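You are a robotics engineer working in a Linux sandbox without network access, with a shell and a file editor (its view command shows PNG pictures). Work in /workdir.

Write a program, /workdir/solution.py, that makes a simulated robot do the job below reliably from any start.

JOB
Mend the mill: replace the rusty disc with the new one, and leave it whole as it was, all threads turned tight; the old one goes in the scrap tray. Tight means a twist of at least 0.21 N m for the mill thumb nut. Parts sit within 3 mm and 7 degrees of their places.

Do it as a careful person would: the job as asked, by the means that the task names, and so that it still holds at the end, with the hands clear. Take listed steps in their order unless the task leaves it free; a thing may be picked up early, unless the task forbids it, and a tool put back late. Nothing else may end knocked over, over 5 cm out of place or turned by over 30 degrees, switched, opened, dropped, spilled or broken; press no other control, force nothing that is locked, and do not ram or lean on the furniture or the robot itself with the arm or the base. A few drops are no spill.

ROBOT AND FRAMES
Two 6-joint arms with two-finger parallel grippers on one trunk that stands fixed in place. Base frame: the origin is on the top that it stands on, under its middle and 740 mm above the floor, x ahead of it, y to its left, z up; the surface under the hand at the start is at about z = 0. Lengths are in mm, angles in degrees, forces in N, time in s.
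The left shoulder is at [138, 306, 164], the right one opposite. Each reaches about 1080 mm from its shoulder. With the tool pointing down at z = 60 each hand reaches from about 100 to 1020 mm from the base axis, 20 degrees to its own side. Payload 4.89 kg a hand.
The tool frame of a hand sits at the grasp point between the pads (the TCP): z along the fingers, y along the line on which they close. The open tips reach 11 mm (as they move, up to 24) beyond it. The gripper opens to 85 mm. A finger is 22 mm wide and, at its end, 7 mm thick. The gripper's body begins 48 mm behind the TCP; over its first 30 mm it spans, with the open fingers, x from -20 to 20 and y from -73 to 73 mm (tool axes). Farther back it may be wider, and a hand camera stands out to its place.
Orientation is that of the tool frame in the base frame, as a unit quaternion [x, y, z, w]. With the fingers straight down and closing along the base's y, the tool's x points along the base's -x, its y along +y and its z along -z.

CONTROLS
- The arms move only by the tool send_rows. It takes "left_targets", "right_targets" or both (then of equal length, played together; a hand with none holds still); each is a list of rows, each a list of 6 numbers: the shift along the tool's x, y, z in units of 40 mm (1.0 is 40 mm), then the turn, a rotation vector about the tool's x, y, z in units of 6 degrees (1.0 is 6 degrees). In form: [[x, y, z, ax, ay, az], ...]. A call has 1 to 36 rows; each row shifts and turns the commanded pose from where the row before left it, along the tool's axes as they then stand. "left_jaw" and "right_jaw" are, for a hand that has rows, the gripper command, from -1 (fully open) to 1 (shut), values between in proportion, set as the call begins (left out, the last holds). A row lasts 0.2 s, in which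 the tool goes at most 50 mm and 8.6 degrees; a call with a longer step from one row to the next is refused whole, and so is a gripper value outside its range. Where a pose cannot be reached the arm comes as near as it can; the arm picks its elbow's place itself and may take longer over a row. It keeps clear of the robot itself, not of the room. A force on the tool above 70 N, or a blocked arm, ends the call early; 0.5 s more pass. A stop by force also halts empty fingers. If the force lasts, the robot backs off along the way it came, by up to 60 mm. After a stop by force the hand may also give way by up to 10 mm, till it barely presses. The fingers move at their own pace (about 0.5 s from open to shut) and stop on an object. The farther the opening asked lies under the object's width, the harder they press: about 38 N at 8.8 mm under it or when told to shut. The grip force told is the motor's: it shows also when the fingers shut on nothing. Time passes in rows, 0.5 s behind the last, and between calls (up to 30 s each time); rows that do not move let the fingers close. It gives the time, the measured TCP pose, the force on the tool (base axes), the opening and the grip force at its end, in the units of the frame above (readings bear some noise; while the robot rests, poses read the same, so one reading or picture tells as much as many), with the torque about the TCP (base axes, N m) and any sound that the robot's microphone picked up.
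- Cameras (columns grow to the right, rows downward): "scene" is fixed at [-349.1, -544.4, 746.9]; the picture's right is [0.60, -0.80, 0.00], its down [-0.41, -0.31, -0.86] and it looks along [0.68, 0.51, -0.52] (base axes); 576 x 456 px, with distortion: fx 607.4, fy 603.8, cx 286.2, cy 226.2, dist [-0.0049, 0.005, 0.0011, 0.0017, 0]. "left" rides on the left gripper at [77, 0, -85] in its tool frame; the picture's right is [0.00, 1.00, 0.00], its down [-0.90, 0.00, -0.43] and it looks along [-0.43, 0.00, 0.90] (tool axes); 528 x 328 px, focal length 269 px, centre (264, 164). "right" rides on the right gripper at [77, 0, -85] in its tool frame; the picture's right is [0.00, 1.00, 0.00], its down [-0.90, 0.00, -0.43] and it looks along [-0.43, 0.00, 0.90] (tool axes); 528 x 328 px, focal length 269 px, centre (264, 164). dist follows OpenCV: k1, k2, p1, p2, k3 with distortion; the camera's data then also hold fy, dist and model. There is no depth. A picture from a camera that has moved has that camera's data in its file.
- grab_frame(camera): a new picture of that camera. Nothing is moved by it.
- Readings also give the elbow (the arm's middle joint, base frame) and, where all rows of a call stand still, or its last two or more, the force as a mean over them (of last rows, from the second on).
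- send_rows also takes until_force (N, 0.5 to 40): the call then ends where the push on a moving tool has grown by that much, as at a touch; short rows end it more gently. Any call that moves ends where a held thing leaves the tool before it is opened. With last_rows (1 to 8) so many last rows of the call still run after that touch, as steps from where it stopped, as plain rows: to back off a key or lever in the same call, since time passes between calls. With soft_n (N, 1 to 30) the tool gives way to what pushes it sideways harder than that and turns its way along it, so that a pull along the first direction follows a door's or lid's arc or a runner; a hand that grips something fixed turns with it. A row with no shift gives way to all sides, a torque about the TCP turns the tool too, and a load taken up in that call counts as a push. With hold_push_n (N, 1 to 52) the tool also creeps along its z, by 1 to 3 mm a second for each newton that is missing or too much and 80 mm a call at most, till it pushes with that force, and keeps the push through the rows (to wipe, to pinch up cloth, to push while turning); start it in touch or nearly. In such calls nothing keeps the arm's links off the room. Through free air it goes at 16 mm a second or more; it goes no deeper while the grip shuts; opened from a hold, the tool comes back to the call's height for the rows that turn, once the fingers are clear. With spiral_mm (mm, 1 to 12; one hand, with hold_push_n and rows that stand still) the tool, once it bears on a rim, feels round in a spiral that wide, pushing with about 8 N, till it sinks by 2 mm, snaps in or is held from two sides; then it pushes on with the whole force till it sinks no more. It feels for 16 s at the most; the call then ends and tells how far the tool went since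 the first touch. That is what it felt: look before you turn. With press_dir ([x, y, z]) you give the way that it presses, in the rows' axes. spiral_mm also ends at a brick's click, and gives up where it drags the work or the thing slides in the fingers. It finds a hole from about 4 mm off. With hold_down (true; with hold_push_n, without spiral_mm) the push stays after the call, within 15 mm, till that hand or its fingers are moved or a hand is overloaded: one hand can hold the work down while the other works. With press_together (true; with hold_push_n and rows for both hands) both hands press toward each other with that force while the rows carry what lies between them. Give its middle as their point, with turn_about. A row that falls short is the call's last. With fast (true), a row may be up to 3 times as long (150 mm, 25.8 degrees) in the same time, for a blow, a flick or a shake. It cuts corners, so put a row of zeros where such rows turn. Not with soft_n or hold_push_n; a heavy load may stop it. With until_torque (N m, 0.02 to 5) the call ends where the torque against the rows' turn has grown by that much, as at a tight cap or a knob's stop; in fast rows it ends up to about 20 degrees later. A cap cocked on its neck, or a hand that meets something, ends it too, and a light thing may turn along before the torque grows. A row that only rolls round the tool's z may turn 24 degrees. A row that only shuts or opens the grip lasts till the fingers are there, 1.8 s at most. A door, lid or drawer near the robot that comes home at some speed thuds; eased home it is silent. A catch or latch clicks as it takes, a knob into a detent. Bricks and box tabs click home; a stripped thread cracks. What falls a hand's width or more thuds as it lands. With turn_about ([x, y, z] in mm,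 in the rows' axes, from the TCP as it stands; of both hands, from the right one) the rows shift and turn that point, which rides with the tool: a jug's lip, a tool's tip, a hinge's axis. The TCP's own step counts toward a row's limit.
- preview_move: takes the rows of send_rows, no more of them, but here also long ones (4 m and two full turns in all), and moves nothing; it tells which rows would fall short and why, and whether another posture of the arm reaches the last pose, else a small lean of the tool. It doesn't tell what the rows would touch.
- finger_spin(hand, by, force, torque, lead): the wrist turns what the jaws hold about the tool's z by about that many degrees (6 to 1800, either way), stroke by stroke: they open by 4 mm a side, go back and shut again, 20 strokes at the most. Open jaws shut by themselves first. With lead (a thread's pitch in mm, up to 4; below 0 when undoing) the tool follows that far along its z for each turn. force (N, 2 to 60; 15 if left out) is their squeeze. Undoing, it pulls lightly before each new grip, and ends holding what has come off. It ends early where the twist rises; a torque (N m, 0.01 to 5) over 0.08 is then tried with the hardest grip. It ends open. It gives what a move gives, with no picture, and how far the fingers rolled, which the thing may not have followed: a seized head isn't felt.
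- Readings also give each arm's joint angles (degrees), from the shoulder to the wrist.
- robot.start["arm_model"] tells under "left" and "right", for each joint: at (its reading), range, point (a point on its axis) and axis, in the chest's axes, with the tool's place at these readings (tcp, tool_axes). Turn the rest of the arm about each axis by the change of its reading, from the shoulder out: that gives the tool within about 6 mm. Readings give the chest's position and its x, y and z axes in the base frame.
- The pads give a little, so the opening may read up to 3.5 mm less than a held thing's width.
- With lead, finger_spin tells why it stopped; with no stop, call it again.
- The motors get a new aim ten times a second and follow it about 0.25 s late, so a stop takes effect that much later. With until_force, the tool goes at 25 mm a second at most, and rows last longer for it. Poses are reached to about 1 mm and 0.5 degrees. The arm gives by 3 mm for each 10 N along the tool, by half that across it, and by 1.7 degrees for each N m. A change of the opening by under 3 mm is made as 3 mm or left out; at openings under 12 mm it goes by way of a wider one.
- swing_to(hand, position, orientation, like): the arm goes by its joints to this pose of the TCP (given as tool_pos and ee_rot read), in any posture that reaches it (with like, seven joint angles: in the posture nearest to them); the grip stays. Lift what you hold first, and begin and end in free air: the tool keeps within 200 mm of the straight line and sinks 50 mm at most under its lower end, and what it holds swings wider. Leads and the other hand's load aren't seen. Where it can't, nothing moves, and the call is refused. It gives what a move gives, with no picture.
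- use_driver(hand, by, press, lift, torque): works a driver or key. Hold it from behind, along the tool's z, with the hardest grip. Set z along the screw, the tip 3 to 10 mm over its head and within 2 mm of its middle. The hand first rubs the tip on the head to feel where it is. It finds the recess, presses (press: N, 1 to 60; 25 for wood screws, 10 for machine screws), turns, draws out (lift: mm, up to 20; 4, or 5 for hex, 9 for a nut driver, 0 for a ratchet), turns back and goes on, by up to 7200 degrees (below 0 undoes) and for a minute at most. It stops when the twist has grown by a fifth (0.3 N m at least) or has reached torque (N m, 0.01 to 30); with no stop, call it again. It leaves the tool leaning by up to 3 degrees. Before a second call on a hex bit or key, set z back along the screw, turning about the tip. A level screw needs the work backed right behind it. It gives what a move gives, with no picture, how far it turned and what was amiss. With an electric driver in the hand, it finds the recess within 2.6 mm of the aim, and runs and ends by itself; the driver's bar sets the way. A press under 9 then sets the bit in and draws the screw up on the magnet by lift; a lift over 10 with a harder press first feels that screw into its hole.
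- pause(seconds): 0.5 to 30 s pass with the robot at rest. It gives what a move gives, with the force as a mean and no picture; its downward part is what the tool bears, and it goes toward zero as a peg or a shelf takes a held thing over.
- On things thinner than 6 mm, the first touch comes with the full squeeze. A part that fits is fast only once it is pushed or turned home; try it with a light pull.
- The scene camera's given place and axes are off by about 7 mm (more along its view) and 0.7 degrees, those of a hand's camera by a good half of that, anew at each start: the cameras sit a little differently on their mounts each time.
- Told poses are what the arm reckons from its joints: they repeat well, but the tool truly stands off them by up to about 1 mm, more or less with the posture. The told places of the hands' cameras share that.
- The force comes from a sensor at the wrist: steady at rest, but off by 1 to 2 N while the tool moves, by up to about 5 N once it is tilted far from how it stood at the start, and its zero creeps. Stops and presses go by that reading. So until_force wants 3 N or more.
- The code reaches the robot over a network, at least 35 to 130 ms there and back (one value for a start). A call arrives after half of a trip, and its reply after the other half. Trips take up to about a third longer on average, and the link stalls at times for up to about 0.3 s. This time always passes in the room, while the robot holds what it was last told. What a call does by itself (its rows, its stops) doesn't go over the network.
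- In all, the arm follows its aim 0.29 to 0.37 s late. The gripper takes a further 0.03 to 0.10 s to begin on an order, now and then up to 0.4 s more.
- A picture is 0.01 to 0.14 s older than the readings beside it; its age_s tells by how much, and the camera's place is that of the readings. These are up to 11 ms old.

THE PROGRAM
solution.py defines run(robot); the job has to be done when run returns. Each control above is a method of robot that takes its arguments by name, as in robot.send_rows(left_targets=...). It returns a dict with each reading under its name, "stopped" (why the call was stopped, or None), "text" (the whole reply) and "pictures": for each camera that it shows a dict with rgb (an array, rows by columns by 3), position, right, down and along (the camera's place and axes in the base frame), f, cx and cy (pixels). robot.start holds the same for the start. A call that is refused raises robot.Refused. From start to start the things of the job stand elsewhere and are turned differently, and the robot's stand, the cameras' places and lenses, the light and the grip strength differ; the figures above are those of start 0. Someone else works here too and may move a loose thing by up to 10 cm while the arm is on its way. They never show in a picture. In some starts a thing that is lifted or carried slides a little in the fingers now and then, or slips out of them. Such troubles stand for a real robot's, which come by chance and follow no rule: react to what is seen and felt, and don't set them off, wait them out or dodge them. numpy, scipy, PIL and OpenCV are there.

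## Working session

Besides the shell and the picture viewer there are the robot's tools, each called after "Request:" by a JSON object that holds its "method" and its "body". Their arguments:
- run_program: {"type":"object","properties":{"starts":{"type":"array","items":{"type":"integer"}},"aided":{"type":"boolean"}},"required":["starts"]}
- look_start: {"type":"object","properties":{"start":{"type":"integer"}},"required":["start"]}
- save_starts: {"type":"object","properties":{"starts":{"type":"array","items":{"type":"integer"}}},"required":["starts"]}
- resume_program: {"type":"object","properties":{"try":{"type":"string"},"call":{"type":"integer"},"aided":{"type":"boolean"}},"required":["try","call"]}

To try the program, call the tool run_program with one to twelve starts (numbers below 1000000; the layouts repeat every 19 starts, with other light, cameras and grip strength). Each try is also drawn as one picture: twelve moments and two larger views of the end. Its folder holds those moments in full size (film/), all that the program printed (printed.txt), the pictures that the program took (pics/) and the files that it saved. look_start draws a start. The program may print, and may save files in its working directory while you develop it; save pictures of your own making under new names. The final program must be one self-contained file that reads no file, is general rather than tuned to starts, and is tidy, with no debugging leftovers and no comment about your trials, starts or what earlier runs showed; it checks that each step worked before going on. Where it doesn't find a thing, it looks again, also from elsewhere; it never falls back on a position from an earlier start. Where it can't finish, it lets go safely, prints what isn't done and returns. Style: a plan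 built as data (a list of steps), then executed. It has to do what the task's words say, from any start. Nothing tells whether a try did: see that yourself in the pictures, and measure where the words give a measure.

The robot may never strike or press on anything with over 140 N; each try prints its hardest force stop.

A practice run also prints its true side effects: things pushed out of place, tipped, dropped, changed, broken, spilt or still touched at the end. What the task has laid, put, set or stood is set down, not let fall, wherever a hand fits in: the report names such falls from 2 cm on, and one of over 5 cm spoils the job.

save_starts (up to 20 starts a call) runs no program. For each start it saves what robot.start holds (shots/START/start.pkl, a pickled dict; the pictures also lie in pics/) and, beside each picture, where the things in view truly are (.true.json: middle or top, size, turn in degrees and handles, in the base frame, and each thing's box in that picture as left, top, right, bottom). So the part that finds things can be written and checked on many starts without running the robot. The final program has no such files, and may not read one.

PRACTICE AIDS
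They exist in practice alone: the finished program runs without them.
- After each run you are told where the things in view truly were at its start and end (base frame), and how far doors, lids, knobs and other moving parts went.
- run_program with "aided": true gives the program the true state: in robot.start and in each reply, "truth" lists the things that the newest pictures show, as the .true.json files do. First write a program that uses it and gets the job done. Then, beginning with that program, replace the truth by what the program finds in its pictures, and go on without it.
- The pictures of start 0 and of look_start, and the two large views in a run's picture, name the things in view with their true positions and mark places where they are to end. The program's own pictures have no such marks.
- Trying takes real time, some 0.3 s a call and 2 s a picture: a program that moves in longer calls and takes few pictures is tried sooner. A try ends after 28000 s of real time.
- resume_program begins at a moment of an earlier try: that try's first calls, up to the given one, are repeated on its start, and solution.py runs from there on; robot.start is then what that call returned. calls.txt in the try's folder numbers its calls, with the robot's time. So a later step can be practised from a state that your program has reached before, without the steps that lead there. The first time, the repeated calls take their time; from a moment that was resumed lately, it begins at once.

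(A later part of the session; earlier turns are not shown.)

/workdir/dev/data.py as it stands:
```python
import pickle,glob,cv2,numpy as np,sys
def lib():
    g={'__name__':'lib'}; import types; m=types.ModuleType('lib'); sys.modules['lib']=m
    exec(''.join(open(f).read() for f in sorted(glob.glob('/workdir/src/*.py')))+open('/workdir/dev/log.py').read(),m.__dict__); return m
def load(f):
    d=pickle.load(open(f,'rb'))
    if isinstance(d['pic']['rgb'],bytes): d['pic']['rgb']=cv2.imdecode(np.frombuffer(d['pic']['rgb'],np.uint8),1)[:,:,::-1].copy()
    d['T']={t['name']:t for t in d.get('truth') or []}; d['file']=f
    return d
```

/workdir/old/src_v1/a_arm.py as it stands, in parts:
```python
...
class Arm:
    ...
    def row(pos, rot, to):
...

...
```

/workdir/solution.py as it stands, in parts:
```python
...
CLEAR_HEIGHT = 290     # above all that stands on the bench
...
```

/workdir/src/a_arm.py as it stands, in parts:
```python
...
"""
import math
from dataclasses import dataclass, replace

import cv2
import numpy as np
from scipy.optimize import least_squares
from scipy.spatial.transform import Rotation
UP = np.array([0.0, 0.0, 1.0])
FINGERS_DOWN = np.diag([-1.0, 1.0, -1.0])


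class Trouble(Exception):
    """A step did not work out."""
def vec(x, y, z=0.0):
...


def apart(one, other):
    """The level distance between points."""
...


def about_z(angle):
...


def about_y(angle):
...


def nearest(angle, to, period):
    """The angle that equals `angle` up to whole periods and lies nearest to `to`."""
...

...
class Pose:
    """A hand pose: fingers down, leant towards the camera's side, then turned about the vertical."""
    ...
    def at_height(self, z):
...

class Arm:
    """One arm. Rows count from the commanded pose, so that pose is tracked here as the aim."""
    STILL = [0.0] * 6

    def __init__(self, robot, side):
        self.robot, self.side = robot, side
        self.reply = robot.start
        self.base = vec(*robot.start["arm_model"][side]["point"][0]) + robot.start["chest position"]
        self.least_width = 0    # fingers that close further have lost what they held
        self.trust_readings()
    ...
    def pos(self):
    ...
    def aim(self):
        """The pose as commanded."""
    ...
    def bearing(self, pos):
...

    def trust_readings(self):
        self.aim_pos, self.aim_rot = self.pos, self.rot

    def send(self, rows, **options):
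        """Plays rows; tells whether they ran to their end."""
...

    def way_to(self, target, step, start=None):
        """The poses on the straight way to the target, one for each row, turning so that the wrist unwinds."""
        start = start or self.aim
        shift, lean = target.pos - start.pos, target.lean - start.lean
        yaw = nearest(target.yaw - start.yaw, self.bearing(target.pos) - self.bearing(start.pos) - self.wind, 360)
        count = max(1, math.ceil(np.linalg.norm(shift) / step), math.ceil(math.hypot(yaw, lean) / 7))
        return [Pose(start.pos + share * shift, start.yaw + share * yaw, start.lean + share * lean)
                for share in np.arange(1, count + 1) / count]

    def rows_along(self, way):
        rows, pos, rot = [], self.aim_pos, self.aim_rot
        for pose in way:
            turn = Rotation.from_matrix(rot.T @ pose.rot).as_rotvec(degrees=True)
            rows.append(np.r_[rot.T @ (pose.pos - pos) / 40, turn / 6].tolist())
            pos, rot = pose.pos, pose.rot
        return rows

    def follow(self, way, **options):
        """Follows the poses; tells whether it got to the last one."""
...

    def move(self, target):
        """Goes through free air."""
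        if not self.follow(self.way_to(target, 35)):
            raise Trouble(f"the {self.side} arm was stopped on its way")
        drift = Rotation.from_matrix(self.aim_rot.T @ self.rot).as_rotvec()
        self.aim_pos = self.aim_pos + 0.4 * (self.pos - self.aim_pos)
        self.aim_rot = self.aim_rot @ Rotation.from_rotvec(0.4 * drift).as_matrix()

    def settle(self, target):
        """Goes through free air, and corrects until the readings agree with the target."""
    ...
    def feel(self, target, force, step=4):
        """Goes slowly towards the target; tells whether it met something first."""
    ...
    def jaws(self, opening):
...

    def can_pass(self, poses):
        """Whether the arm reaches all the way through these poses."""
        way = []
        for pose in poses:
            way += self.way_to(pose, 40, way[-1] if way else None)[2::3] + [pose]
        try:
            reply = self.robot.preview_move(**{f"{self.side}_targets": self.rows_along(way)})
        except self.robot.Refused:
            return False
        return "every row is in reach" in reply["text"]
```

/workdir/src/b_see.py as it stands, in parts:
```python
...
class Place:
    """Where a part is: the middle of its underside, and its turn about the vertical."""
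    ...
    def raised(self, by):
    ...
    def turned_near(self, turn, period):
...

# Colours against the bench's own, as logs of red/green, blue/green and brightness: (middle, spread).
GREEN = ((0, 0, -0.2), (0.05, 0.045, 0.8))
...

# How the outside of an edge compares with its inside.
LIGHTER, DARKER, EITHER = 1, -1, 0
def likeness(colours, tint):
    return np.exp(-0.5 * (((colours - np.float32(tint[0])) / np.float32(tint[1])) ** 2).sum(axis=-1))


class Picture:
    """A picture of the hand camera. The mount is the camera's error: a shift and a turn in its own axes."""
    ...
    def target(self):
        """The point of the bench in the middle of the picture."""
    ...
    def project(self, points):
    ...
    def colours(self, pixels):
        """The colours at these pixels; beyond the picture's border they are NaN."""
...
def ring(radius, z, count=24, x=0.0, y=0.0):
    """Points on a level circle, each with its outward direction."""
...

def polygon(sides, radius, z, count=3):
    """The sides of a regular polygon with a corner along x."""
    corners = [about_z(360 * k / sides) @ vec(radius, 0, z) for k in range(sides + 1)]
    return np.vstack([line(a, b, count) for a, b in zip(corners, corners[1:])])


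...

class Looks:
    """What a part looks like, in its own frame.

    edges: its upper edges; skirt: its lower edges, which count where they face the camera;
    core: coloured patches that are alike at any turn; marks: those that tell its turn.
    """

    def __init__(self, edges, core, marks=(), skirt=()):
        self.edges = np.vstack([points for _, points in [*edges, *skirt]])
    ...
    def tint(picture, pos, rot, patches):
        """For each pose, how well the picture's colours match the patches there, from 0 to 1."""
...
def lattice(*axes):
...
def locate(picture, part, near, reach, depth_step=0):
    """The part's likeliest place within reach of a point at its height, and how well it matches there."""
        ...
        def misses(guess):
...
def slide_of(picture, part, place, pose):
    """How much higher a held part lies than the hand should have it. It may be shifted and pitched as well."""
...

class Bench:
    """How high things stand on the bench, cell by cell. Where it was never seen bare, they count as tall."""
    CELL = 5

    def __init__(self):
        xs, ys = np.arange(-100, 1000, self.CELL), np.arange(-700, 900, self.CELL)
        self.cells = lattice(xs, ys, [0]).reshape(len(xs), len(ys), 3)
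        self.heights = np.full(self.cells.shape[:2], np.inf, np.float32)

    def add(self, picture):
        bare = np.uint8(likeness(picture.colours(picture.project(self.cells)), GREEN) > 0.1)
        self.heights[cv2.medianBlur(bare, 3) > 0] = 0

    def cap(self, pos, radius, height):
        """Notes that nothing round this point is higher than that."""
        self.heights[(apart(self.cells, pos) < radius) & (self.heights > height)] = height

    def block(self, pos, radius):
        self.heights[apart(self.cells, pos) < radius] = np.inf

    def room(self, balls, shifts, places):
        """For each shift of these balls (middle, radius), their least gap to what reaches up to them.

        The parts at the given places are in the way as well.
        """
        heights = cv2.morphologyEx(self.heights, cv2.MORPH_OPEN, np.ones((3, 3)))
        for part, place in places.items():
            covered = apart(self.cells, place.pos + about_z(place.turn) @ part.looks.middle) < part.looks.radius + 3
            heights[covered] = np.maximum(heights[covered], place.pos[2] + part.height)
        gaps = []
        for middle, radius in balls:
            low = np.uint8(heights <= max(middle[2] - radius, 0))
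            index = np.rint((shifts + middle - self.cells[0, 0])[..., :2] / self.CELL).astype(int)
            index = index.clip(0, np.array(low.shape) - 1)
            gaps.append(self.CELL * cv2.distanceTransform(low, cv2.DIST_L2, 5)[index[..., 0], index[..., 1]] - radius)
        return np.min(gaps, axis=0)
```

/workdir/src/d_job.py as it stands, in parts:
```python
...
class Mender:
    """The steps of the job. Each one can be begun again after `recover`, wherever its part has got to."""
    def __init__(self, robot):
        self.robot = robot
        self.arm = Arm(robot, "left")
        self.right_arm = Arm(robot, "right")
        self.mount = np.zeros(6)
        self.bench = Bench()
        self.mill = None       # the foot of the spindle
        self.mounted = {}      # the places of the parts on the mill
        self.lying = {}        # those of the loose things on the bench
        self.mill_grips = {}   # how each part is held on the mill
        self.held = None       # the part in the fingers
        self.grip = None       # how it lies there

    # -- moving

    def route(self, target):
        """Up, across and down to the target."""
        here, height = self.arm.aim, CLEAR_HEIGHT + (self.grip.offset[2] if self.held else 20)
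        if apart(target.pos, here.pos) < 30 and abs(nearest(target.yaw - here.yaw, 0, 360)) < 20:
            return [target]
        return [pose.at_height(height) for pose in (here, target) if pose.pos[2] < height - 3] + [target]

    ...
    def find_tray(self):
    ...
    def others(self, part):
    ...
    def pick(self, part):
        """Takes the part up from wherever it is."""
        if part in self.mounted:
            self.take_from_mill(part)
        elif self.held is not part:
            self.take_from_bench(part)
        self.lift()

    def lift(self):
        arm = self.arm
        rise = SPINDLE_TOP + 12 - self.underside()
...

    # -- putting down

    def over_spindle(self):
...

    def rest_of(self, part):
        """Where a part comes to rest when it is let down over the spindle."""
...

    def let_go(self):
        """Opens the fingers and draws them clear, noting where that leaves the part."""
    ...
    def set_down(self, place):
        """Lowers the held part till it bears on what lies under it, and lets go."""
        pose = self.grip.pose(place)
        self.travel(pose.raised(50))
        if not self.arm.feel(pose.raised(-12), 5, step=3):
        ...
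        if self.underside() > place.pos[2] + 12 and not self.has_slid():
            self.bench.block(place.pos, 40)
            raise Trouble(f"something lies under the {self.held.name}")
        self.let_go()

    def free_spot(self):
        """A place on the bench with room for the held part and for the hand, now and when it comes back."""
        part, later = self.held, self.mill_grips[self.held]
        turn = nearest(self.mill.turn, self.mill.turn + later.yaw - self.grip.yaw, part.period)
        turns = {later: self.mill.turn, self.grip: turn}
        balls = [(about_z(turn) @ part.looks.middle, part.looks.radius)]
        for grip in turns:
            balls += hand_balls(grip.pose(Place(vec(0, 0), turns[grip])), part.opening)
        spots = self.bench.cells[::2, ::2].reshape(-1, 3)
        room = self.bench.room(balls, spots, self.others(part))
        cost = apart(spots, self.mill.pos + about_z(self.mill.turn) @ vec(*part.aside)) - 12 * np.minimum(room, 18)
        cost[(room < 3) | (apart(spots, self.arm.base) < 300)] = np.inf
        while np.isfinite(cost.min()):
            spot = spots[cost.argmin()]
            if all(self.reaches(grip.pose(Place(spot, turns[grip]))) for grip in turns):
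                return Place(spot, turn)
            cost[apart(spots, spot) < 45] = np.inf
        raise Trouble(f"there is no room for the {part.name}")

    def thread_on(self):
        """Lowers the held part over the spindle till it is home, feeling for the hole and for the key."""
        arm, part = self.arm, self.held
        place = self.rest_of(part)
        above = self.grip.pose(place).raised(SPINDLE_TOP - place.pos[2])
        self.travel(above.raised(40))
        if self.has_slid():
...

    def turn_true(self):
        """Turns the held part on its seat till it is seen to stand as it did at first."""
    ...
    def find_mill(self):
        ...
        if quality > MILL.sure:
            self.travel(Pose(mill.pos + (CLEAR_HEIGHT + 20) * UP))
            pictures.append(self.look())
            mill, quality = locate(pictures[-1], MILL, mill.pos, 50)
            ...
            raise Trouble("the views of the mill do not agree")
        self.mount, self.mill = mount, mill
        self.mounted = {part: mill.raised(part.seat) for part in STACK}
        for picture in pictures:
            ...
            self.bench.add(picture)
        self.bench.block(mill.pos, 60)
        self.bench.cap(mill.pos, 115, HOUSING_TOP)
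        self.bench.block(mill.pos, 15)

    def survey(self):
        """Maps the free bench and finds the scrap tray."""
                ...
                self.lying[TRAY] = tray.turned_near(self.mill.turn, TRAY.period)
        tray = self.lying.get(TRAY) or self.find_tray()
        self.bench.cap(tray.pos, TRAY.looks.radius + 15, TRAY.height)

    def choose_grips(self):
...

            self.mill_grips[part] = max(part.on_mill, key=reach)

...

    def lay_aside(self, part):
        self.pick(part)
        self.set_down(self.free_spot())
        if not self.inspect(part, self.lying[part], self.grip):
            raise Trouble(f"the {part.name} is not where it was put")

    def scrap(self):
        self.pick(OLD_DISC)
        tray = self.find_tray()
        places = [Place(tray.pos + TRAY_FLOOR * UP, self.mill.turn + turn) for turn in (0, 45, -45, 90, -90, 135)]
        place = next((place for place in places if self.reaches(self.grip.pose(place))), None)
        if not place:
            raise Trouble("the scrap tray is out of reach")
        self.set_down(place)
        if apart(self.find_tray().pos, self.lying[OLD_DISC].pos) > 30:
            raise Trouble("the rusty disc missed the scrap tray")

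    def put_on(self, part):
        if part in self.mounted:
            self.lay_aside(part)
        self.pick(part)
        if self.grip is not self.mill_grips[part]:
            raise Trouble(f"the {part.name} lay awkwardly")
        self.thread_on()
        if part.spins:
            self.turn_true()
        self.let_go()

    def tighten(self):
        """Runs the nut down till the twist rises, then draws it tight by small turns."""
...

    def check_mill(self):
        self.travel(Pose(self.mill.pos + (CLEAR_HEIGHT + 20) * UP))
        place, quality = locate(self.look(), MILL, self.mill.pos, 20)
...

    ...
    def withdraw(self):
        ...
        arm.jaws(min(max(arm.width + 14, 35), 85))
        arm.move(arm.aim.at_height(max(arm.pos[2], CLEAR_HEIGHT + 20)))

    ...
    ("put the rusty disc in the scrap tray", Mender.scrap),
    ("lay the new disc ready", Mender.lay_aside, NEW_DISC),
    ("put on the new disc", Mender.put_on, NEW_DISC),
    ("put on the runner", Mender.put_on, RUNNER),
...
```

View /workdir/v/a.png

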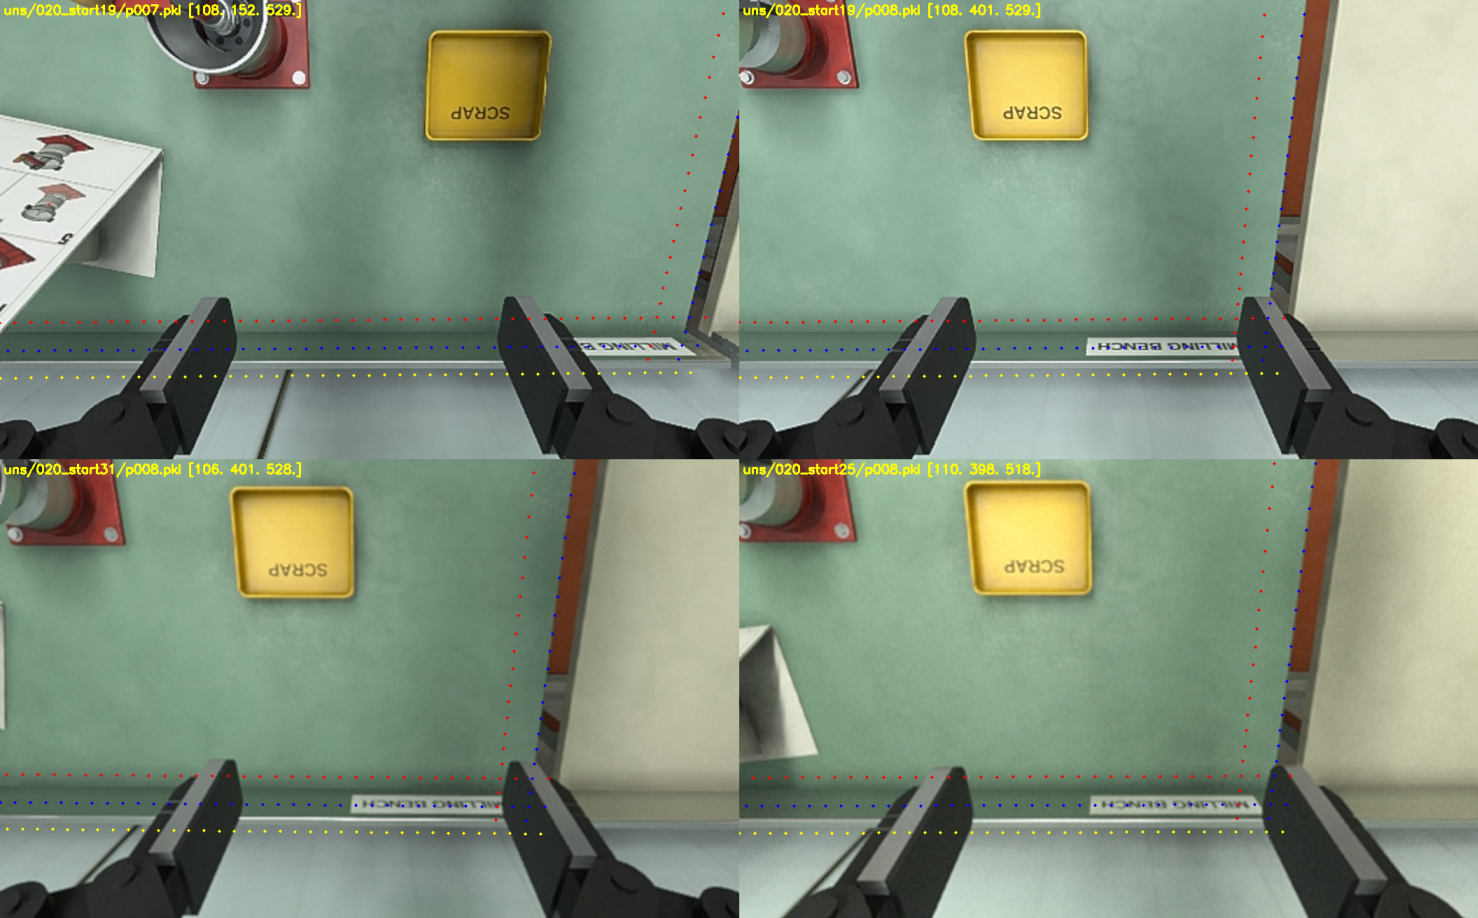

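```bash
cd /workdir && python3 - <<'E'
import re
def sub(path, pairs):
    s=open(path).read()
    for a,b in pairs:
        assert s.count(a)==1,(path,a,s.count(a))
        s=s.replace(a,b)
    open(path,'w').write(s)

s=open('src/a_arm.py').read()
old_way=s[s.index('    def way_to('):s.index('    def rows_along(')]
old_pass=s[s.index('    def can_pass('):]
sub('src/a_arm.py',[
('import math\nfrom dataclasses import dataclass, replace\n','import math\nfrom collections import Counter\nfrom copy import copy\nfrom dataclasses import dataclass, replace\nfrom itertools import islice\n'),
('''class Arm:
''','''def spaced(poses, step):
    """Poses along the line from the first of these through the others, at most one step and 7 degrees apart."""
    marks = np.array([[*pose.pos, pose.yaw, pose.lean] for pose in poses])
    moves = np.diff(marks, axis=0)
    lengths = np.maximum(np.linalg.norm(moves[:, :3], axis=1) / step, np.linalg.norm(moves[:, 3:], axis=1) / 7)
    along = np.r_[0, np.cumsum(lengths)]
    stops = np.linspace(0, along[-1], max(1, math.ceil(along[-1])) + 1)[1:]
    rows = np.column_stack([np.interp(stops, along, column) for column in marks.T])
    return [Pose(row[:3], *row[3:]) for row in rows]


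class Arm:
'''),
('''    def trust_readings(self):''','''    def balls(self, pose, opening=85):
        """Balls (middle, radius) round the fingertips, knuckles, camera, gripper body, wrist and forearm's end."""
        tip, rot = opening / 2 + 4, pose.rot
        hand = [(0, tip, 8, 14), (0, -tip, 8, 14), (0, 52, -60, 25), (0, -52, -60, 25),
                (77, 0, -85, 35), (0, 0, -120, 48)]
        wrist = pose.pos - 242 * rot[:, 2]
        heading = self.bearing(wrist) + math.degrees(math.asin(133 / max(apart(wrist, self.base), 133)))
        sideways = about_z(heading)[:, 1]
        back = np.cross(sideways, rot[:, 2])
        bend = wrist + 100 * back / np.linalg.norm(back)
        return ([(pose.pos + rot @ ball[:3], ball[3]) for ball in hand]
                + [(middle, 62) for middle in (wrist, bend, bend + 127 * sideways)])

    def trust_readings(self):'''),
(old_way,'''    def way_to(self, target, step):
        """The poses on the straight way to the target, one for each row, turning so that the wrist unwinds."""
        start = self.aim
        unwound = start.yaw + self.bearing(target.pos) - self.bearing(start.pos) - self.wind
        return spaced([start, replace(target, yaw=nearest(target.yaw, unwound, 360))], step)

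'''),
('''    def move(self, target):
        """Goes through free air."""
        if not self.follow(self.way_to(target, 35)):
''','''    def move(self, target):
        self.move_along(self.way_to(target, STRIDE))

    def move_along(self, way):
        """Goes through free air."""
        if not self.follow(way):
'''),
('FINGERS_DOWN = np.diag([-1.0, 1.0, -1.0])\n','FINGERS_DOWN = np.diag([-1.0, 1.0, -1.0])\nSTRIDE = 35    # of a row through free air\n'),
(old_pass,'''    def can_follow(self, way):
        """Whether the arm reaches all along the way."""
        try:
            reply = self.robot.preview_move(**{f"{self.side}_targets": self.rows_along(way[1:-1:3] + way[-1:])})
        except self.robot.Refused:
            return False
        return "every row is in reach" in reply["text"]
'''),
])

s=open('src/b_see.py').read()
sub('src/b_see.py',[
(s[s.index('# Colours against'):s.index('# How the outside')],'''# Tints: colours against the bench's own, as logs of red/green, blue/green and brightness, each (middle, spread).
GREEN = [((0, 0, -0.2), (0.05, 0.045, 0.8))]
DARK = [((0.14, 0.125, -0.8), (0.06, 0.055, 0.5))]
HOLE = [((0.08, 0.06, -1.9), (0.15, 0.12, 0.55))]
STEEL = [((0.16, 0.105, 0.2), (0.07, 0.05, 0.5))]
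RED = [((0.85, 0.06, -0.7), (0.22, 0.08, 0.55))]
TAN = [((0.38, -0.25, 0.05), (0.08, 0.13, 0.45))]
BRASS = [((0.31, -0.33, -0.5), (0.1, 0.2, 0.55))]
YELLOW = [((0.39, -0.8, 0), (0.09, 0.42, 0.55))]
RUST = [((0.55, -0.15, -0.55), (0.09, 0.09, 0.45))]
GROUND = GREEN + YELLOW    # the bench or the scrap tray

'''),
('''    return np.exp(-0.5 * (((colours - np.float32(tint[0])) / np.float32(tint[1])) ** 2).sum(axis=-1))
''','''    misses = [(((colours - middle) / spread) ** 2).sum(axis=-1) for middle, spread in np.float32(tint)]
    return np.exp(-0.5 * np.min(misses, axis=0))
'''),
(s[s.index('def polygon('):s.index('class Looks')],'''def outline(*corners, count=4):
    return np.vstack([line(start, end, count) for start, end in zip(corners, corners[1:])])


def polygon(sides, radius, z, count=3, turn=0):
    """The sides of a regular polygon with a corner at that turn."""
    return outline(*[about_z(turn + 360 * k / sides) @ vec(radius, 0, z) for k in range(sides + 1)], count=count)


def mirrored(points):
    """These points and their mirror images across the x axis."""
    return np.vstack([points, points * [1, -1, 1, 1, -1, 1]])


def tabs(half_width, inner, outer, z):
    """The outlines of two tabs that stand out along +y and -y."""
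    return mirrored(outline((half_width, inner, z), (half_width, outer, z),
                            (-half_width, outer, z), (-half_width, inner, z)))


'''),
(s[s.index('class Bench'):],'''class Bench:
    """How high things stand on the bench, cell by cell. Where it was never seen bare, they count as tall."""
    CELL = 5
    TALL = 270

    def __init__(self):
        xs, ys = np.arange(-100, 1000, self.CELL), np.arange(-700, 900, self.CELL)
        self.cells = lattice(xs, ys, [0]).reshape(len(xs), len(ys), 3)
        self.heights = np.float32(np.where(self.cells[..., 0] < 100, 0, self.TALL))    # the robot minds its own feet

    def add(self, picture):
        bare = np.uint8(likeness(picture.colours(picture.project(self.cells)), GREEN) > 0.1)
        self.heights[cv2.medianBlur(bare, 3) > 0] = 0

    def around(self, pos, reach):
        """The distances and heights of the cells in a square round this point."""
        corners = ((pos + [[-reach], [reach + self.CELL]] - self.cells[0, 0]) // self.CELL).clip(0).astype(int)
        square = np.s_[corners[0, 0]:corners[1, 0], corners[0, 1]:corners[1, 1]]
        return apart(self.cells[square], pos), self.heights[square]

    def cap(self, pos, radius, height):
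        """Notes that nothing round this point is higher than that."""
        distances, heights = self.around(pos, radius)
        heights[(distances < radius) & (heights > height)] = height

    def pile(self, pos, radius, height):
        """Notes that something round this point is that high."""
        distances, heights = self.around(pos, radius)
        heights[(distances < radius) & (heights < height)] = height

    def with_parts(self, places):
        """This map without its specks, and with these parts at their places."""
        bench = copy(self)
        bench.heights = cv2.morphologyEx(self.heights, cv2.MORPH_OPEN, np.ones((3, 3)))
        for part, place in places.items():
            bench.pile(part.middle(place), part.looks.radius + 3, place.pos[2] + part.height)
        return bench

    def room(self, balls, enough=12):
        """The least level gap between these balls and what reaches up to them."""
        gaps = []
        for middle, radius in balls:
            distances, heights = self.around(middle, radius + enough)
            gaps.append((distances - radius)[heights > max(middle[2] - radius, 0)].min(initial=enough))
        return min(gaps)

    def rise(self, balls, margin=30):
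        """How far these balls must rise to pass over what stands near them."""
        rises = []
        for middle, radius in balls:
            distances, heights = self.around(middle, radius + margin)
            rises.append(heights[distances < radius + margin].max(initial=0) + CLEARANCE - (middle[2] - radius))
        return max(rises)
'''),
])
E
cat > src/c_parts.py <<'E'


# ---------------------------------------------------------------- the parts

@dataclass(frozen=True, eq=False)
class Grip:
    """How a part is held: the hand's pose in the part's frame, and how unwelcome that is."""
    offset: np.ndarray
    yaw: float
    lean: float = 0.0
    cost: float = 0.0
    tipped: object = None    # for a fallen part: the same hold once the hand has tipped it up

    def pose(self, place):
        return Pose(place.pos + about_z(place.turn) @ self.offset, place.turn + self.yaw, self.lean)

    def place(self, pose):
        turn = pose.yaw - self.yaw
        return Place(pose.pos - about_z(turn) @ self.offset, turn)

    def ball(self, part, pose):
        """A ball as wide as the held part that reaches down as far."""
        attitude = pose.rot @ Pose(self.offset, self.yaw, self.lean).rot.T
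        return pose.pos + attitude @ (part.looks.middle + part.looks.radius * UP - self.offset), part.looks.radius


@dataclass(frozen=True, eq=False)
class Part:
    """A part as it stands upright, or as it lies after a fall: then it has the same name."""
    name: str
    looks: Looks
    height: float
    period: float            # it is alike after this turn
    sure: float              # a match of this quality is the part
    doubt: float = 1.5       # its turn is seen to within this
    seat: float = 0          # height of its underside on the mill
    key: float = 0           # how far it stays up there when it is turned wrongly
    spins: bool = False      # on the mill nothing holds it to its turn
    width: float = 0         # between the fingers
    opening: float = 0       # of the fingers on the way to it
    grips: tuple = ()        # those that fit on the mill or tip it up, the better one first
    spare_grips: tuple = ()  # those that only serve to lay it out anew
    aside: tuple = (0, 0)    # where it is best laid down, from the mill, if there is room
    tips_to: object = None   # what a fallen part is once it is tipped up

    def middle(self, place):
        return place.pos + about_z(place.turn) @ self.looks.middle


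def upright_grips(offset, *yaws, cost=0):
    return tuple(Grip(offset, yaw, cost=cost) for yaw in yaws)


def rim_grip(yaw, lean, cost=0):
    """The fingertips on a disc's rim, just above its underside."""
    slant = math.radians(abs(lean))
    offset = vec(-0.15 * lean, 0, 2 + 19.7 * math.cos(slant) + 11 * math.sin(slant))
    return Grip(about_z(yaw) @ offset, yaw, lean, cost)


def tipping_grips(offset, foot, tilt=90, turn=0):
    """Slanted grips from +x. With the hand slanted the other way, the part stands on its point `foot`."""
    tipped = about_z(turn) @ about_y(-tilt) @ (offset - foot)
    return (Grip(offset, 0, 40 - tilt, tipped=Grip(tipped, turn, 40)),
            Grip(offset, 180, 40, cost=5, tipped=Grip(tipped, turn + 180, 40 - tilt)))


def hopper_top(z):
    return [(DARKER, ring(58, z, 48)), (LIGHTER, ring(55, z, 48)), (LIGHTER, tabs(4, 59, 80, z))]


def crank_arm(z):
    return [(RED, line((0, -20, z + 14), (0, -60, z + 14), 8)), (TAN, ring(5, z + 46, 8, y=-80))]


def disc_looks(tint):
    return Looks(
        edges=[(EITHER, ring(28, 16, 32)), (LIGHTER, ring(4.8, 16, 10)), (EITHER, tabs(4.7, 28.5, 37, 11))],
        skirt=[(EITHER, ring(28, 0))],
        core=[(tint, ring(10, 16, 8)), (tint, ring(23, 16, 12)), (GROUND, ring(38, 12, 14))],
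        marks=[(tint, mirrored(ring(2, 11, 3, y=32.5)))])


# The hand leans on the mill's discs, so that the spindle passes beside the gripper's body.
LEANING_GRIPS = (rim_grip(-90, 33), rim_grip(90, 33))
RIM_GRIPS = tuple(rim_grip(90 + skew, lean, 20 + 0.3 * abs(lean) + 0.6 * abs(skew))
                  for skew in (0, 30, -30) for lean in (0, 20, -20))

NUT = Part(
    "thumb nut",
    Looks(edges=[(LIGHTER, ring(4.2, 18, 16)), (DARKER, ring(5.9, 18, 16)), (EITHER, polygon(8, 15.5, 18))],
          skirt=[(LIGHTER, ring(15, 0, 16))],
          core=[(BRASS, ring(5, 18, 8)), (DARK, ring(11, 18, 10))]),
    height=18, period=45, sure=0.23, doubt=23, seat=162, width=29.5, opening=55, aside=(190, 370),
    grips=upright_grips(vec(0, 0, 26), 67.5))
CRANK = Part(
    "crank",
    Looks(edges=[(EITHER, ring(14.5, 18)), (LIGHTER, ring(5.2, 18, 10)), (EITHER, ring(7.8, 52, 10, y=-80)),
                 (EITHER, line((8, -62, 14), (8, -18, 14), 10)), (EITHER, line((-8, -18, 14), (-8, -62, 14), 10))],
          core=[(RED, ring(10, 18, 10)), (GROUND, ring(22, 18, 10))],
          marks=crank_arm(0)),
    height=52, period=360, sure=0.25, seat=144, key=9, spins=True, width=28.8, opening=55, aside=(90, 180),
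    grips=upright_grips(vec(0, 0, 27), 90), spare_grips=upright_grips(vec(0, 0, 27), -90, cost=20))
HOPPER = Part(
    "hopper",
    Looks(edges=hopper_top(100),
          core=[(STEEL, ring(56.5, 100)), (DARK, ring(44, 100, 16)), (GROUND, ring(68, 100, 16))],
          marks=[(DARK, mirrored(line((0, 62, 100), (0, 78, 100))))]),
    height=100, period=180, sure=0.2, seat=39, width=8, opening=35, aside=(310, 450),
    grips=upright_grips(vec(0, 69.5, 100), 90), spare_grips=upright_grips(vec(0, 69.5, 100), -90, cost=20))
AUGER = Part(
    "auger",
    Looks(edges=[(LIGHTER, ring(4.3, 75)), (EITHER, polygon(6, 8.7, 75))],
          core=[(HOLE, ring(1.5, 75, 5)), (STEEL, ring(6.5, 75, 10)), (GROUND, ring(20, 70, 10))]),
    height=75, period=60, sure=0.3, doubt=30, seat=78, key=9, width=29.9, opening=60, aside=(150, 480),
    grips=upright_grips(vec(0, 0, 67.5), -90))
RUNNER = Part(
    "runner",
    Looks(edges=[(EITHER, ring(28, 16, 32)), (LIGHTER, ring(4.3, 25, 10)), (EITHER, polygon(6, 9.2, 25, 2)),
                 *[(LIGHTER, ring(4.3, 16, 6, x, y)) for x, y in ring(21, 0, 6)[:, :2]]],
          skirt=[(LIGHTER, ring(28, 0))],
          core=[(DARK, ring(13, 16, 8)), (DARK, ring(25, 16, 12)), (GROUND, ring(38, 12, 14)),
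                (HOLE, ring(1.5, 25, 4))]),
    height=25, period=60, sure=0.23, seat=62, spins=True, width=56, opening=72, aside=(210, 200),
    grips=LEANING_GRIPS, spare_grips=RIM_GRIPS)
OLD_DISC = Part(
    "rusty disc", disc_looks(RUST),
    height=16, period=180, sure=0.2, seat=46, key=10, width=56, opening=72, aside=(310, 200),
    grips=LEANING_GRIPS, spare_grips=RIM_GRIPS)
NEW_DISC = replace(OLD_DISC, name="new disc", looks=disc_looks(STEEL), sure=0.28)
TRAY = Part(
    "scrap tray",
    Looks(edges=[(EITHER, outline((65, -75, 25), (65, 75, 25), (-65, 75, 25), (-65, -75, 25), (65, -75, 25),
                                  count=10))],
          core=[(YELLOW, ring(40, 25, 12)), (YELLOW, ring(60, 25)), (GREEN, ring(105, 25))]),
    height=25, period=180, sure=0.25)
MILL = Part(
    "mill",
    Looks(edges=hopper_top(139),
          core=[(STEEL, ring(56.5, 139)), (DARK, ring(44, 139, 16)), (DARK, ring(11, 180, 8)),
                (GREEN, ring(85, 139, 12))],
          marks=crank_arm(144)),
    height=180, period=360, sure=0.15)


def fallen(part, looks, height, width, grips, spare_offset, period=360):
    """A way in which the part may lie after a fall. On its side, its top points along +x."""
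    return Part(part.name, looks, height, period, sure=0.3, width=width, opening=width + 28, grips=grips,
                spare_grips=upright_grips(spare_offset, 0, 180, cost=20), aside=(210, 180), tips_to=part)


def crank_on_side(side):
    """Measured from the middle of its knob, with its arm running to that side."""
    arm = [(-21, -8, 20), (-31, -8, 20), (-31, 66, 20), (-31, 94, 15), (-13, 94, 15), (-13, 66, 15), (-21, 64, 20),
           (-21, 14, 20)]
    looks = Looks(edges=[(EITHER, mirrored(outline((21, 0, 13), (21, 8, 13), (8, 13, 13), (-10, 13, 13), count=3))),
                         (EITHER, outline(*(np.array(arm) * (1, side, 1)), count=6))],
                  core=[(TAN, ring(6, 25, 8)), (GROUND, ring(38, 13, 14))],
                  marks=[(RED, line((-26, 0, 22), (-26, 60 * side, 22), 8)), (RED, ring(5, 28, 6, -22, 80 * side))])
    grips = tipping_grips(vec(7, 0, 24.5), foot=vec(-31, 80 * side, 13.5), turn=90 - 90 * side)
    return fallen(CRANK, looks, 29, 26, grips, vec(0, 0, 26))


AUGER_ON_SIDE = fallen(
    AUGER,
    Looks(edges=[(EITHER, mirrored(outline((37.5, 0, 18), (37.5, 8, 15), (29, 8, 15), (28.5, 12, 15), (8, 12, 15),
                                           (-15, 14, 15), (-37.5, 14.5, 15), (-37.5, 0, 22))))],
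          core=[(STEEL, ring(6, 26, 8)), (GROUND, ring(50, 10, 14))],
          marks=[(STEEL, mirrored(outline((34, 2, 22), (-20, 5, 26), (-35, 10, 22)))),
                 (GROUND, mirrored(ring(1.5, 15, 3, 35, 14)))]),
    height=30, width=29.5, grips=tipping_grips(vec(8, 0, 24.5), foot=vec(-37.5, 0, 14.5)), spare_offset=vec(-5, 0, 26))
NUT_ON_EDGE = fallen(
    NUT,
    Looks(edges=[(EITHER, mirrored(outline((6.5, 0, 27), (6.5, 14.5, 18), (-6.5, 14.5, 18), (-6.5, 7, 27))))],
          core=[(DARK, ring(3.5, 29, 8)), (GROUND, ring(25, 12, 12))],
          marks=[(BRASS, line((-10, -4, 21), (-10, 4, 21))), (DARK, mirrored(ring(2, 24, 3, y=10)))]),
    height=30, width=29.5, grips=tipping_grips(vec(13, 0, 24.5), foot=vec(-11.5, 0, 15)), spare_offset=vec(0, 0, 28))
NUT_UPSIDE_DOWN = fallen(
    NUT_ON_EDGE,
    Looks(edges=[(LIGHTER, ring(3.9, 18, 16)), (DARKER, ring(8.5, 18, 16)), (EITHER, polygon(8, 15.5, 12, turn=22.5))],
          skirt=[(LIGHTER, ring(15, 0, 16))],
          core=[(BRASS + YELLOW, ring(7, 18, 8)), (DARK, ring(12.5, 13, 10))]),
    height=18, width=29.5, grips=tipping_grips(vec(10, 0, 24.5), foot=vec(-15, 0, 6.5)), spare_offset=vec(0, 0, 25),
    period=45)

FALLEN = (crank_on_side(1), crank_on_side(-1), AUGER_ON_SIDE, NUT_ON_EDGE, NUT_UPSIDE_DOWN)
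STACK = (OLD_DISC, RUNNER, AUGER, HOPPER, CRANK, NUT)
SPINDLE_TOP = 178
HOUSING_TOP = 56
WALL = 405             # the wall stands a little farther than this behind the mill
CLEARANCE = 40         # between what is carried and what it passes over
HOVER = 240            # the empty hand stays this high on its ways
TRAY_FLOOR = 4
PITCH = 1.25
THREAD = 6 * PITCH     # the loose nut rests this far above its seat
STROKE = 270           # of the wrist, on the nut
TIGHT = 0.33           # N m, with a margin over what the job asks
ATTEMPTS = 10

WIDE_VIEWS = [Pose(vec(330, -150, 430), 0, -15), Pose(vec(330, 250, 430), 0, -15)]
BENCH_VIEWS = [vec(170, 150, 430), vec(170, 400, 430), vec(0, -100, 430)]                 # from the mill
SPOTS = lattice(np.arange(-110, 331, 20), np.arange(-100, 521, 20), [0])                  # from the mill
RIGHT_ARM_WAY = [Pose(vec(480, -480, 480), -10), Pose(vec(330, -800, 480), -55), Pose(vec(60, -880, 480), -90)]
E
python3 - <<'E'
p='/workdir/src/d_job.py'
s=open(p).read()
def between(a,b): return s[s.index(a):s.index(b)]
def rep(a,b):
    global s
    assert s.count(a)==1,(a,s.count(a))
    s=s.replace(a,b)
rep('''        self.mill = None       # the foot of the spindle
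        self.mounted = {}      # the places of the parts on the mill
        self.lying = {}        # those of the loose things on the bench
        self.mill_grips = {}   # how each part is held on the mill
        self.held = None       # the part in the fingers
        self.grip = None       # how it lies there
''','''        self.mill = None         # the foot of the spindle
        self.wall = np.inf       # how far ahead the arm may go
        self.mounted = {}        # the places of the parts on the mill
        self.lying = {}          # those of the loose things on the bench
        self.mill_grips = {}     # how each part is held on the mill
        self.held = None         # the part in the fingers
        self.grip = None         # how it lies there
        self.misses = Counter()  # how often each grip has failed
''')
rep(between('    # -- moving','    # -- putting down'),'''    def others(self, part=None):
        """The places of all things but this part."""
        places = {**self.lying, **self.mounted}
        return {other: places[other] for other in places if not part or other.name != part.name}

    def forget(self, part):
        self.mounted.pop(part, None)
        self.lying = {other: place for other, place in self.lying.items() if other.name != part.name}

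    def main_grip(self, part):
        return self.mill_grips.get(part) or part.grips[0]

    # -- moving

    def bulk(self, pose):
        """Balls round the end of the arm and round what it holds."""
        return self.arm.balls(pose, self.arm.width) + ([self.grip.ball(self.held, pose)] if self.held else [])

    def past_wall(self, pose):
        return max(0, *(middle[0] + radius - self.wall for middle, radius in self.arm.balls(pose)))

    def clear_over(self, poses):
        """These poses, drawn back from the wall and brought to the lowest height at which the hand passes freely."""
        bench, floor = self.bench.with_parts(self.others()), 0 if self.held else HOVER
        poses = [replace(pose, pos=pose.pos - vec(self.past_wall(pose), 0)) for pose in poses]
        return [pose.at_height(max(pose.pos[2] + bench.rise(self.bulk(pose)), floor)) for pose in poses]

    def route(self, target):
        """Straight up, across no higher than need be, and straight down to the target."""
        line = [self.arm.aim, *self.arm.way_to(target, 20)]
        start, end = line[0], line[-1]
        if apart(start.pos, end.pos) < 30 and math.hypot(end.yaw - start.yaw, end.lean - start.lean) < 20:
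            return spaced(line, STRIDE)
        across, steps = self.clear_over(line), np.arange(len(line))
        lowest = np.array([pose.pos[2] for pose in across])
        lowest[[0, -1]] = np.maximum(lowest[[0, -1]], (start.pos[2], end.pos[2]))
        heights = (lowest - 30 * np.abs(steps - steps[:, None])).max(axis=1)
        return spaced([start, *(pose.at_height(z) for pose, z in zip(across, heights)), end], STRIDE)

    def reaches(self, target):
        return not self.past_wall(target) and self.arm.can_follow(self.route(target))

    def travel(self, target):
        """Goes to the target. A held part is first drawn gently off the spindle."""
        arm = self.arm
        rise = SPINDLE_TOP + 12 - self.underside() if self.held and self.over_spindle() else 0
        if rise > 0 and arm.feel(arm.aim.raised(rise), 30, step=5):
            raise Trouble(f"the {self.held.name} does not come off")
        arm.move_along(self.route(target))

    # -- looking

    def look(self):
        self.arm.send([Arm.STILL])
        return Picture(self.robot.grab_frame(camera="left")["pictures"]["left"], self.mount)

    def bench_views(self):
        return [Pose(self.mill.pos + shift, 0, -10) for shift in BENCH_VIEWS]

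    def recognise(self, picture, part, near, reach):
        """How and where the part lies in the picture, and how sure that is: from 1 on, it is sure.

        As far as the picture bears out what was known, that holds.
        """
        finds = []
        for form in (part, *(form for form in FALLEN if form.name == part.name)):
            place, quality = locate(picture, form, near, reach)
            known = self.lying.get(form)
            if known and abs(nearest(place.turn - known.turn, 0, form.period)) <= form.doubt:
                place = replace(place, turn=known.turn)
            if known and apart(place.pos, known.pos) < 2.5 and quality > 0.5 * form.sure:
                return form, replace(place, pos=known.pos), 1
            taken = any(apart(place.pos, other.pos) < 15 for other in self.others(part).values())
            finds.append((form, place, 0 if taken else quality / form.sure))
        return max(finds, key=lambda find: find[2])

    def guesses(self, part):
        """Where the part may be: at its last place, or wherever a wide view of the bench suggests it."""
        yield from [place.pos for form, place in self.lying.items() if form.name == part.name]
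        for view in WIDE_VIEWS + self.bench_views():
            self.travel(view)
            picture = self.look()
            _, place, sureness = self.recognise(picture, part, picture.target, 450)
            if sureness > 0.6:
                yield place.pos

    def sightings(self, part):
        """The guesses that a look from above bears out, each as the way the part lies and its place."""
        yaw = self.mill.turn + self.mill_grips.get(part, self.mill_grips.get(OLD_DISC, LEANING_GRIPS[0])).yaw
        for near in self.guesses(part):
            views = self.clear_over([Pose(near + shift, yaw) for shift in (vec(0, 0), vec(90, 0), vec(90, 90))])
            view = next(filter(self.reaches, views), None)
            if view:
                self.travel(view)
                picture = self.look()
                self.bench.add(picture)
                form, place, sureness = self.recognise(picture, part, near, 150)
                if sureness >= 1:
                    yield form, place

    def find(self, part):
        for form, place in self.sightings(part):
            self.forget(part)
            self.lying[form] = place
            return place
        raise Trouble(f"the {part.name} is not to be seen")

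    def has_slid(self):
        pose = self.arm.pose
        return abs(slide_of(self.look(), self.held, self.grip.place(pose), pose)) > 5.5

    # -- taking up

    def underside(self):
        return self.grip.place(self.arm.pose).pos[2]

    def shut_on(self, part, pose, top):
        """Comes down from above that height and shuts the fingers; tells whether they have the part."""
        arm = self.arm
        self.travel(pose.at_height(top + 35))
        arm.jaws(part.opening)
        if arm.feel(pose, 6):
            if arm.pos[2] > pose.pos[2] + TRAY_FLOOR + 2:
                raise Trouble(f"the fingers met something on the way to the {part.name}")
            pose = pose.at_height(arm.pos[2] + 2)
        arm.settle(pose)
        arm.jaws(0)
        return abs(arm.width - part.width) < 3

    def hold(self, part, grip):
        self.forget(part)
        self.held, self.grip = (part.tips_to, grip.tipped) if grip.tipped else (part, grip)
        self.arm.least_width = part.width - 4

    def best_grip(self, part, place):
        """The grip on a lying part that the arm gets to with the most room for the hand, with its pose; or None."""
        self.bench.cap(part.middle(place), part.looks.radius + 12, 0)
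        bench, options = self.bench.with_parts(self.others(part)), []
        grips = part.grips if part.tips_to else [self.mill_grips[part]]
        for turn in np.arange(place.turn, place.turn + 359, part.period):
            for grip in (*grips, *part.spare_grips):
                pose = grip.pose(replace(place, turn=turn))
                room = bench.room(self.arm.balls(pose, part.opening))
                detour = abs(nearest(turn - self.mill.turn, 0, 360))
                if room > (-25 if grip.cost >= 20 else -10):
                    options.append((grip.cost + 15 * self.misses[grip] + 0.05 * detour - 3 * room, grip, pose))
        options.sort(key=lambda option: option[0])
        return next(((grip, pose) for _, grip, pose in options if self.reaches(pose)), None)

    def take_from_bench(self, part):
        for form, place in self.sightings(part):
            choice = self.best_grip(form, place)
            if choice:
                grip, pose = choice
                self.forget(part)
                self.lying[form] = place
                self.misses[grip] += 1
                if not self.shut_on(form, pose, form.height):
                    raise Trouble(f"the fingers did not get the {part.name}")
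                self.misses[grip] -= 1
                return self.hold(form, grip)
        if part in self.lying and apart(self.lying[part].pos, self.mill.pos) < 15:
            self.forget(part)
            self.mounted[part] = self.rest_of(part)
        raise Trouble(f"the {part.name} is not to be found within reach")

    def take_from_mill(self, part):
        grip = self.mill_grips[part]
        if not self.shut_on(part, grip.pose(self.mounted[part]), SPINDLE_TOP):
            self.forget(part)
            self.lying[part] = self.mill
            raise Trouble(f"the {part.name} is not on the mill")
        self.hold(part, grip)

    def pick(self, part):
        """Gets hold of the part wherever it is."""
        if part in self.mounted:
            self.take_from_mill(part)
        elif self.held is not part:
            self.take_from_bench(part)

    def fetch(self, part):
        """Gets hold of the part in the grip that fits on the mill. If it lies awkwardly, it is laid out anew first."""
        for _ in range(5):
            self.take_from_bench(part)
            if self.grip is self.mill_grips[part]:
                return
            self.set_down(self.free_spot())
        raise Trouble(f"the {part.name} keeps lying awkwardly")

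''')
rep('self.travel(pose.raised(50))','self.travel(pose.raised(CLEARANCE))')
rep('self.bench.block(place.pos, 40)','self.bench.pile(place.pos, 40, self.underside())')
rep(between('    def free_spot(','    def thread_on('),'''    def free_spot(self):
        """A place on the bench with room for the held part and for the hand, now and when it comes back."""
        part, bench = self.held, self.bench.with_parts(self.others())
        present = self.grip.place(self.arm.pose).turn
        spots = [spot for spot in self.mill.pos + SPOTS if spot[0] > 180 and 300 < apart(spot, self.arm.base) < 850]

        def cost(place):
            return (apart(place.pos, self.mill.pos + vec(*part.aside)) + 0.3 * abs(nearest(place.turn - present, 0, 360))
                    + abs(nearest(place.turn - self.mill.turn, 0, part.period)))

        def poses(place):
            return self.grip.pose(place), self.main_grip(part).pose(place.turned_near(self.mill.turn, part.period))

        def roomy(place):
            return bench.room([self.grip.ball(part, poses(place)[0])]) >= 12 and all(
                bench.room(self.arm.balls(pose, part.opening)) >= 12 and not self.past_wall(pose)
                for pose in poses(place))

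        places = sorted((Place(spot, self.mill.turn + turn) for spot in spots for turn in range(0, 360, 45)), key=cost)
        for place in islice(filter(roomy, places), 0, 400, 1):
            if all(map(self.reaches, poses(place))):
                return place
        raise Trouble(f"there is no room for the {part.name}")

''')
rep('''            self.travel(Pose(mill.pos + (CLEAR_HEIGHT + 20) * UP))
            pictures''','''            self.travel(Pose(mill.pos + 310 * UP))
            pictures''')
rep('''        self.mount, self.mill = mount, mill
''','''        self.mount, self.mill, self.wall = mount, mill, mill.pos[0] + WALL
''')
rep('''        self.bench.block(mill.pos, 60)
        self.bench.cap(mill.pos, 115, HOUSING_TOP)
        self.bench.block(mill.pos, 15)
''','''        self.bench.cap(mill.pos, 115, HOUSING_TOP)
        self.bench.pile(mill.pos, 60, HOUSING_TOP)
        self.bench.pile(mill.pos, 15, SPINDLE_TOP)
''')
rep('self.lying.get(TRAY) or self.find_tray()','self.lying.get(TRAY) or self.find(TRAY)')
rep('max(part.on_mill, key=reach)','max(part.grips, key=reach)')
rep(between('    def lay_aside(','    def tighten('),'''    def lay_aside(self, part):
        self.pick(part)
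        self.set_down(self.free_spot())
        self.find(part)

    def scrap(self):
        tray = self.find(TRAY)
        self.pick(OLD_DISC)
        bench = self.bench.with_parts(self.others(TRAY))
        places = [Place(tray.pos + TRAY_FLOOR * UP, self.mill.turn + turn) for turn in (0, 45, -45, 90, -90, 135, 180)]
        places.sort(key=lambda place: -bench.room(self.arm.balls(self.grip.pose(place))[2:]))
        place = next((place for place in places if self.reaches(self.grip.pose(place))), None)
        if not place:
            raise Trouble("the scrap tray is out of reach")
        self.set_down(place)
        if apart(self.find(OLD_DISC).pos, self.find(TRAY).pos) > 30:
            raise Trouble("the rusty disc missed the scrap tray")

    def put_on(self, part):
        if part in self.mounted:
            self.lay_aside(part)
        self.fetch(part)
        self.thread_on()
        if part.spins:
            self.turn_true()
        self.let_go()

''')
rep('self.travel(Pose(self.mill.pos + (CLEAR_HEIGHT + 20) * UP))','self.travel(Pose(self.mill.pos + 310 * UP))')
rep('max(arm.pos[2], CLEAR_HEIGHT + 20)','max(arm.pos[2], HOVER)')
rep('''                    self.lift()
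''','')
rep('''    ("lay the new disc ready", Mender.lay_aside, NEW_DISC),
''','')
open(p,'w').write(s)
E
grep -n "CLEAR_HEIGHT\|hand_balls\|on_mill\|on_bench\|\.block\|can_pass\|self.lift\|find_tray" src/*.py; cd dev && python3 -c "
from data import *
L=lib(); print('ok')
for f in L.FALLEN:
    print(f.name, np.round(f.looks.middle), round(f.looks.radius), [(np.round(g.tipped.offset,1), g.tipped.yaw, g.tipped.lean) for g in f.grips])
"
```

```text
ok
crank [-5. 40.  0.] 59 [(array([-11., -80.,  38.]), 0, 40), (array([-11., -80.,  38.]), 180, -50)]
crank [ -5. -40.   0.] 59 [(array([ 11., -80.,  38.]), 180, 40), (array([ 11., -80.,  38.]), 360, -50)]
auger [0. 0. 0.] 40 [(array([-10. ,   0. ,  45.5]), 0, 40), (array([-10. ,   0. ,  45.5]), 180, -50)]
thumb nut [0. 0. 0.] 15 [(array([-9.5,  0. , 24.5]), 0, 40), (array([-9.5,  0. , 24.5]), 180, -50)]
thumb nut [0. 0. 0.] 15 [(array([-18.,   0.,  25.]), 0, 40), (array([-18.,   0.,  25.]), 180, -50)]
```

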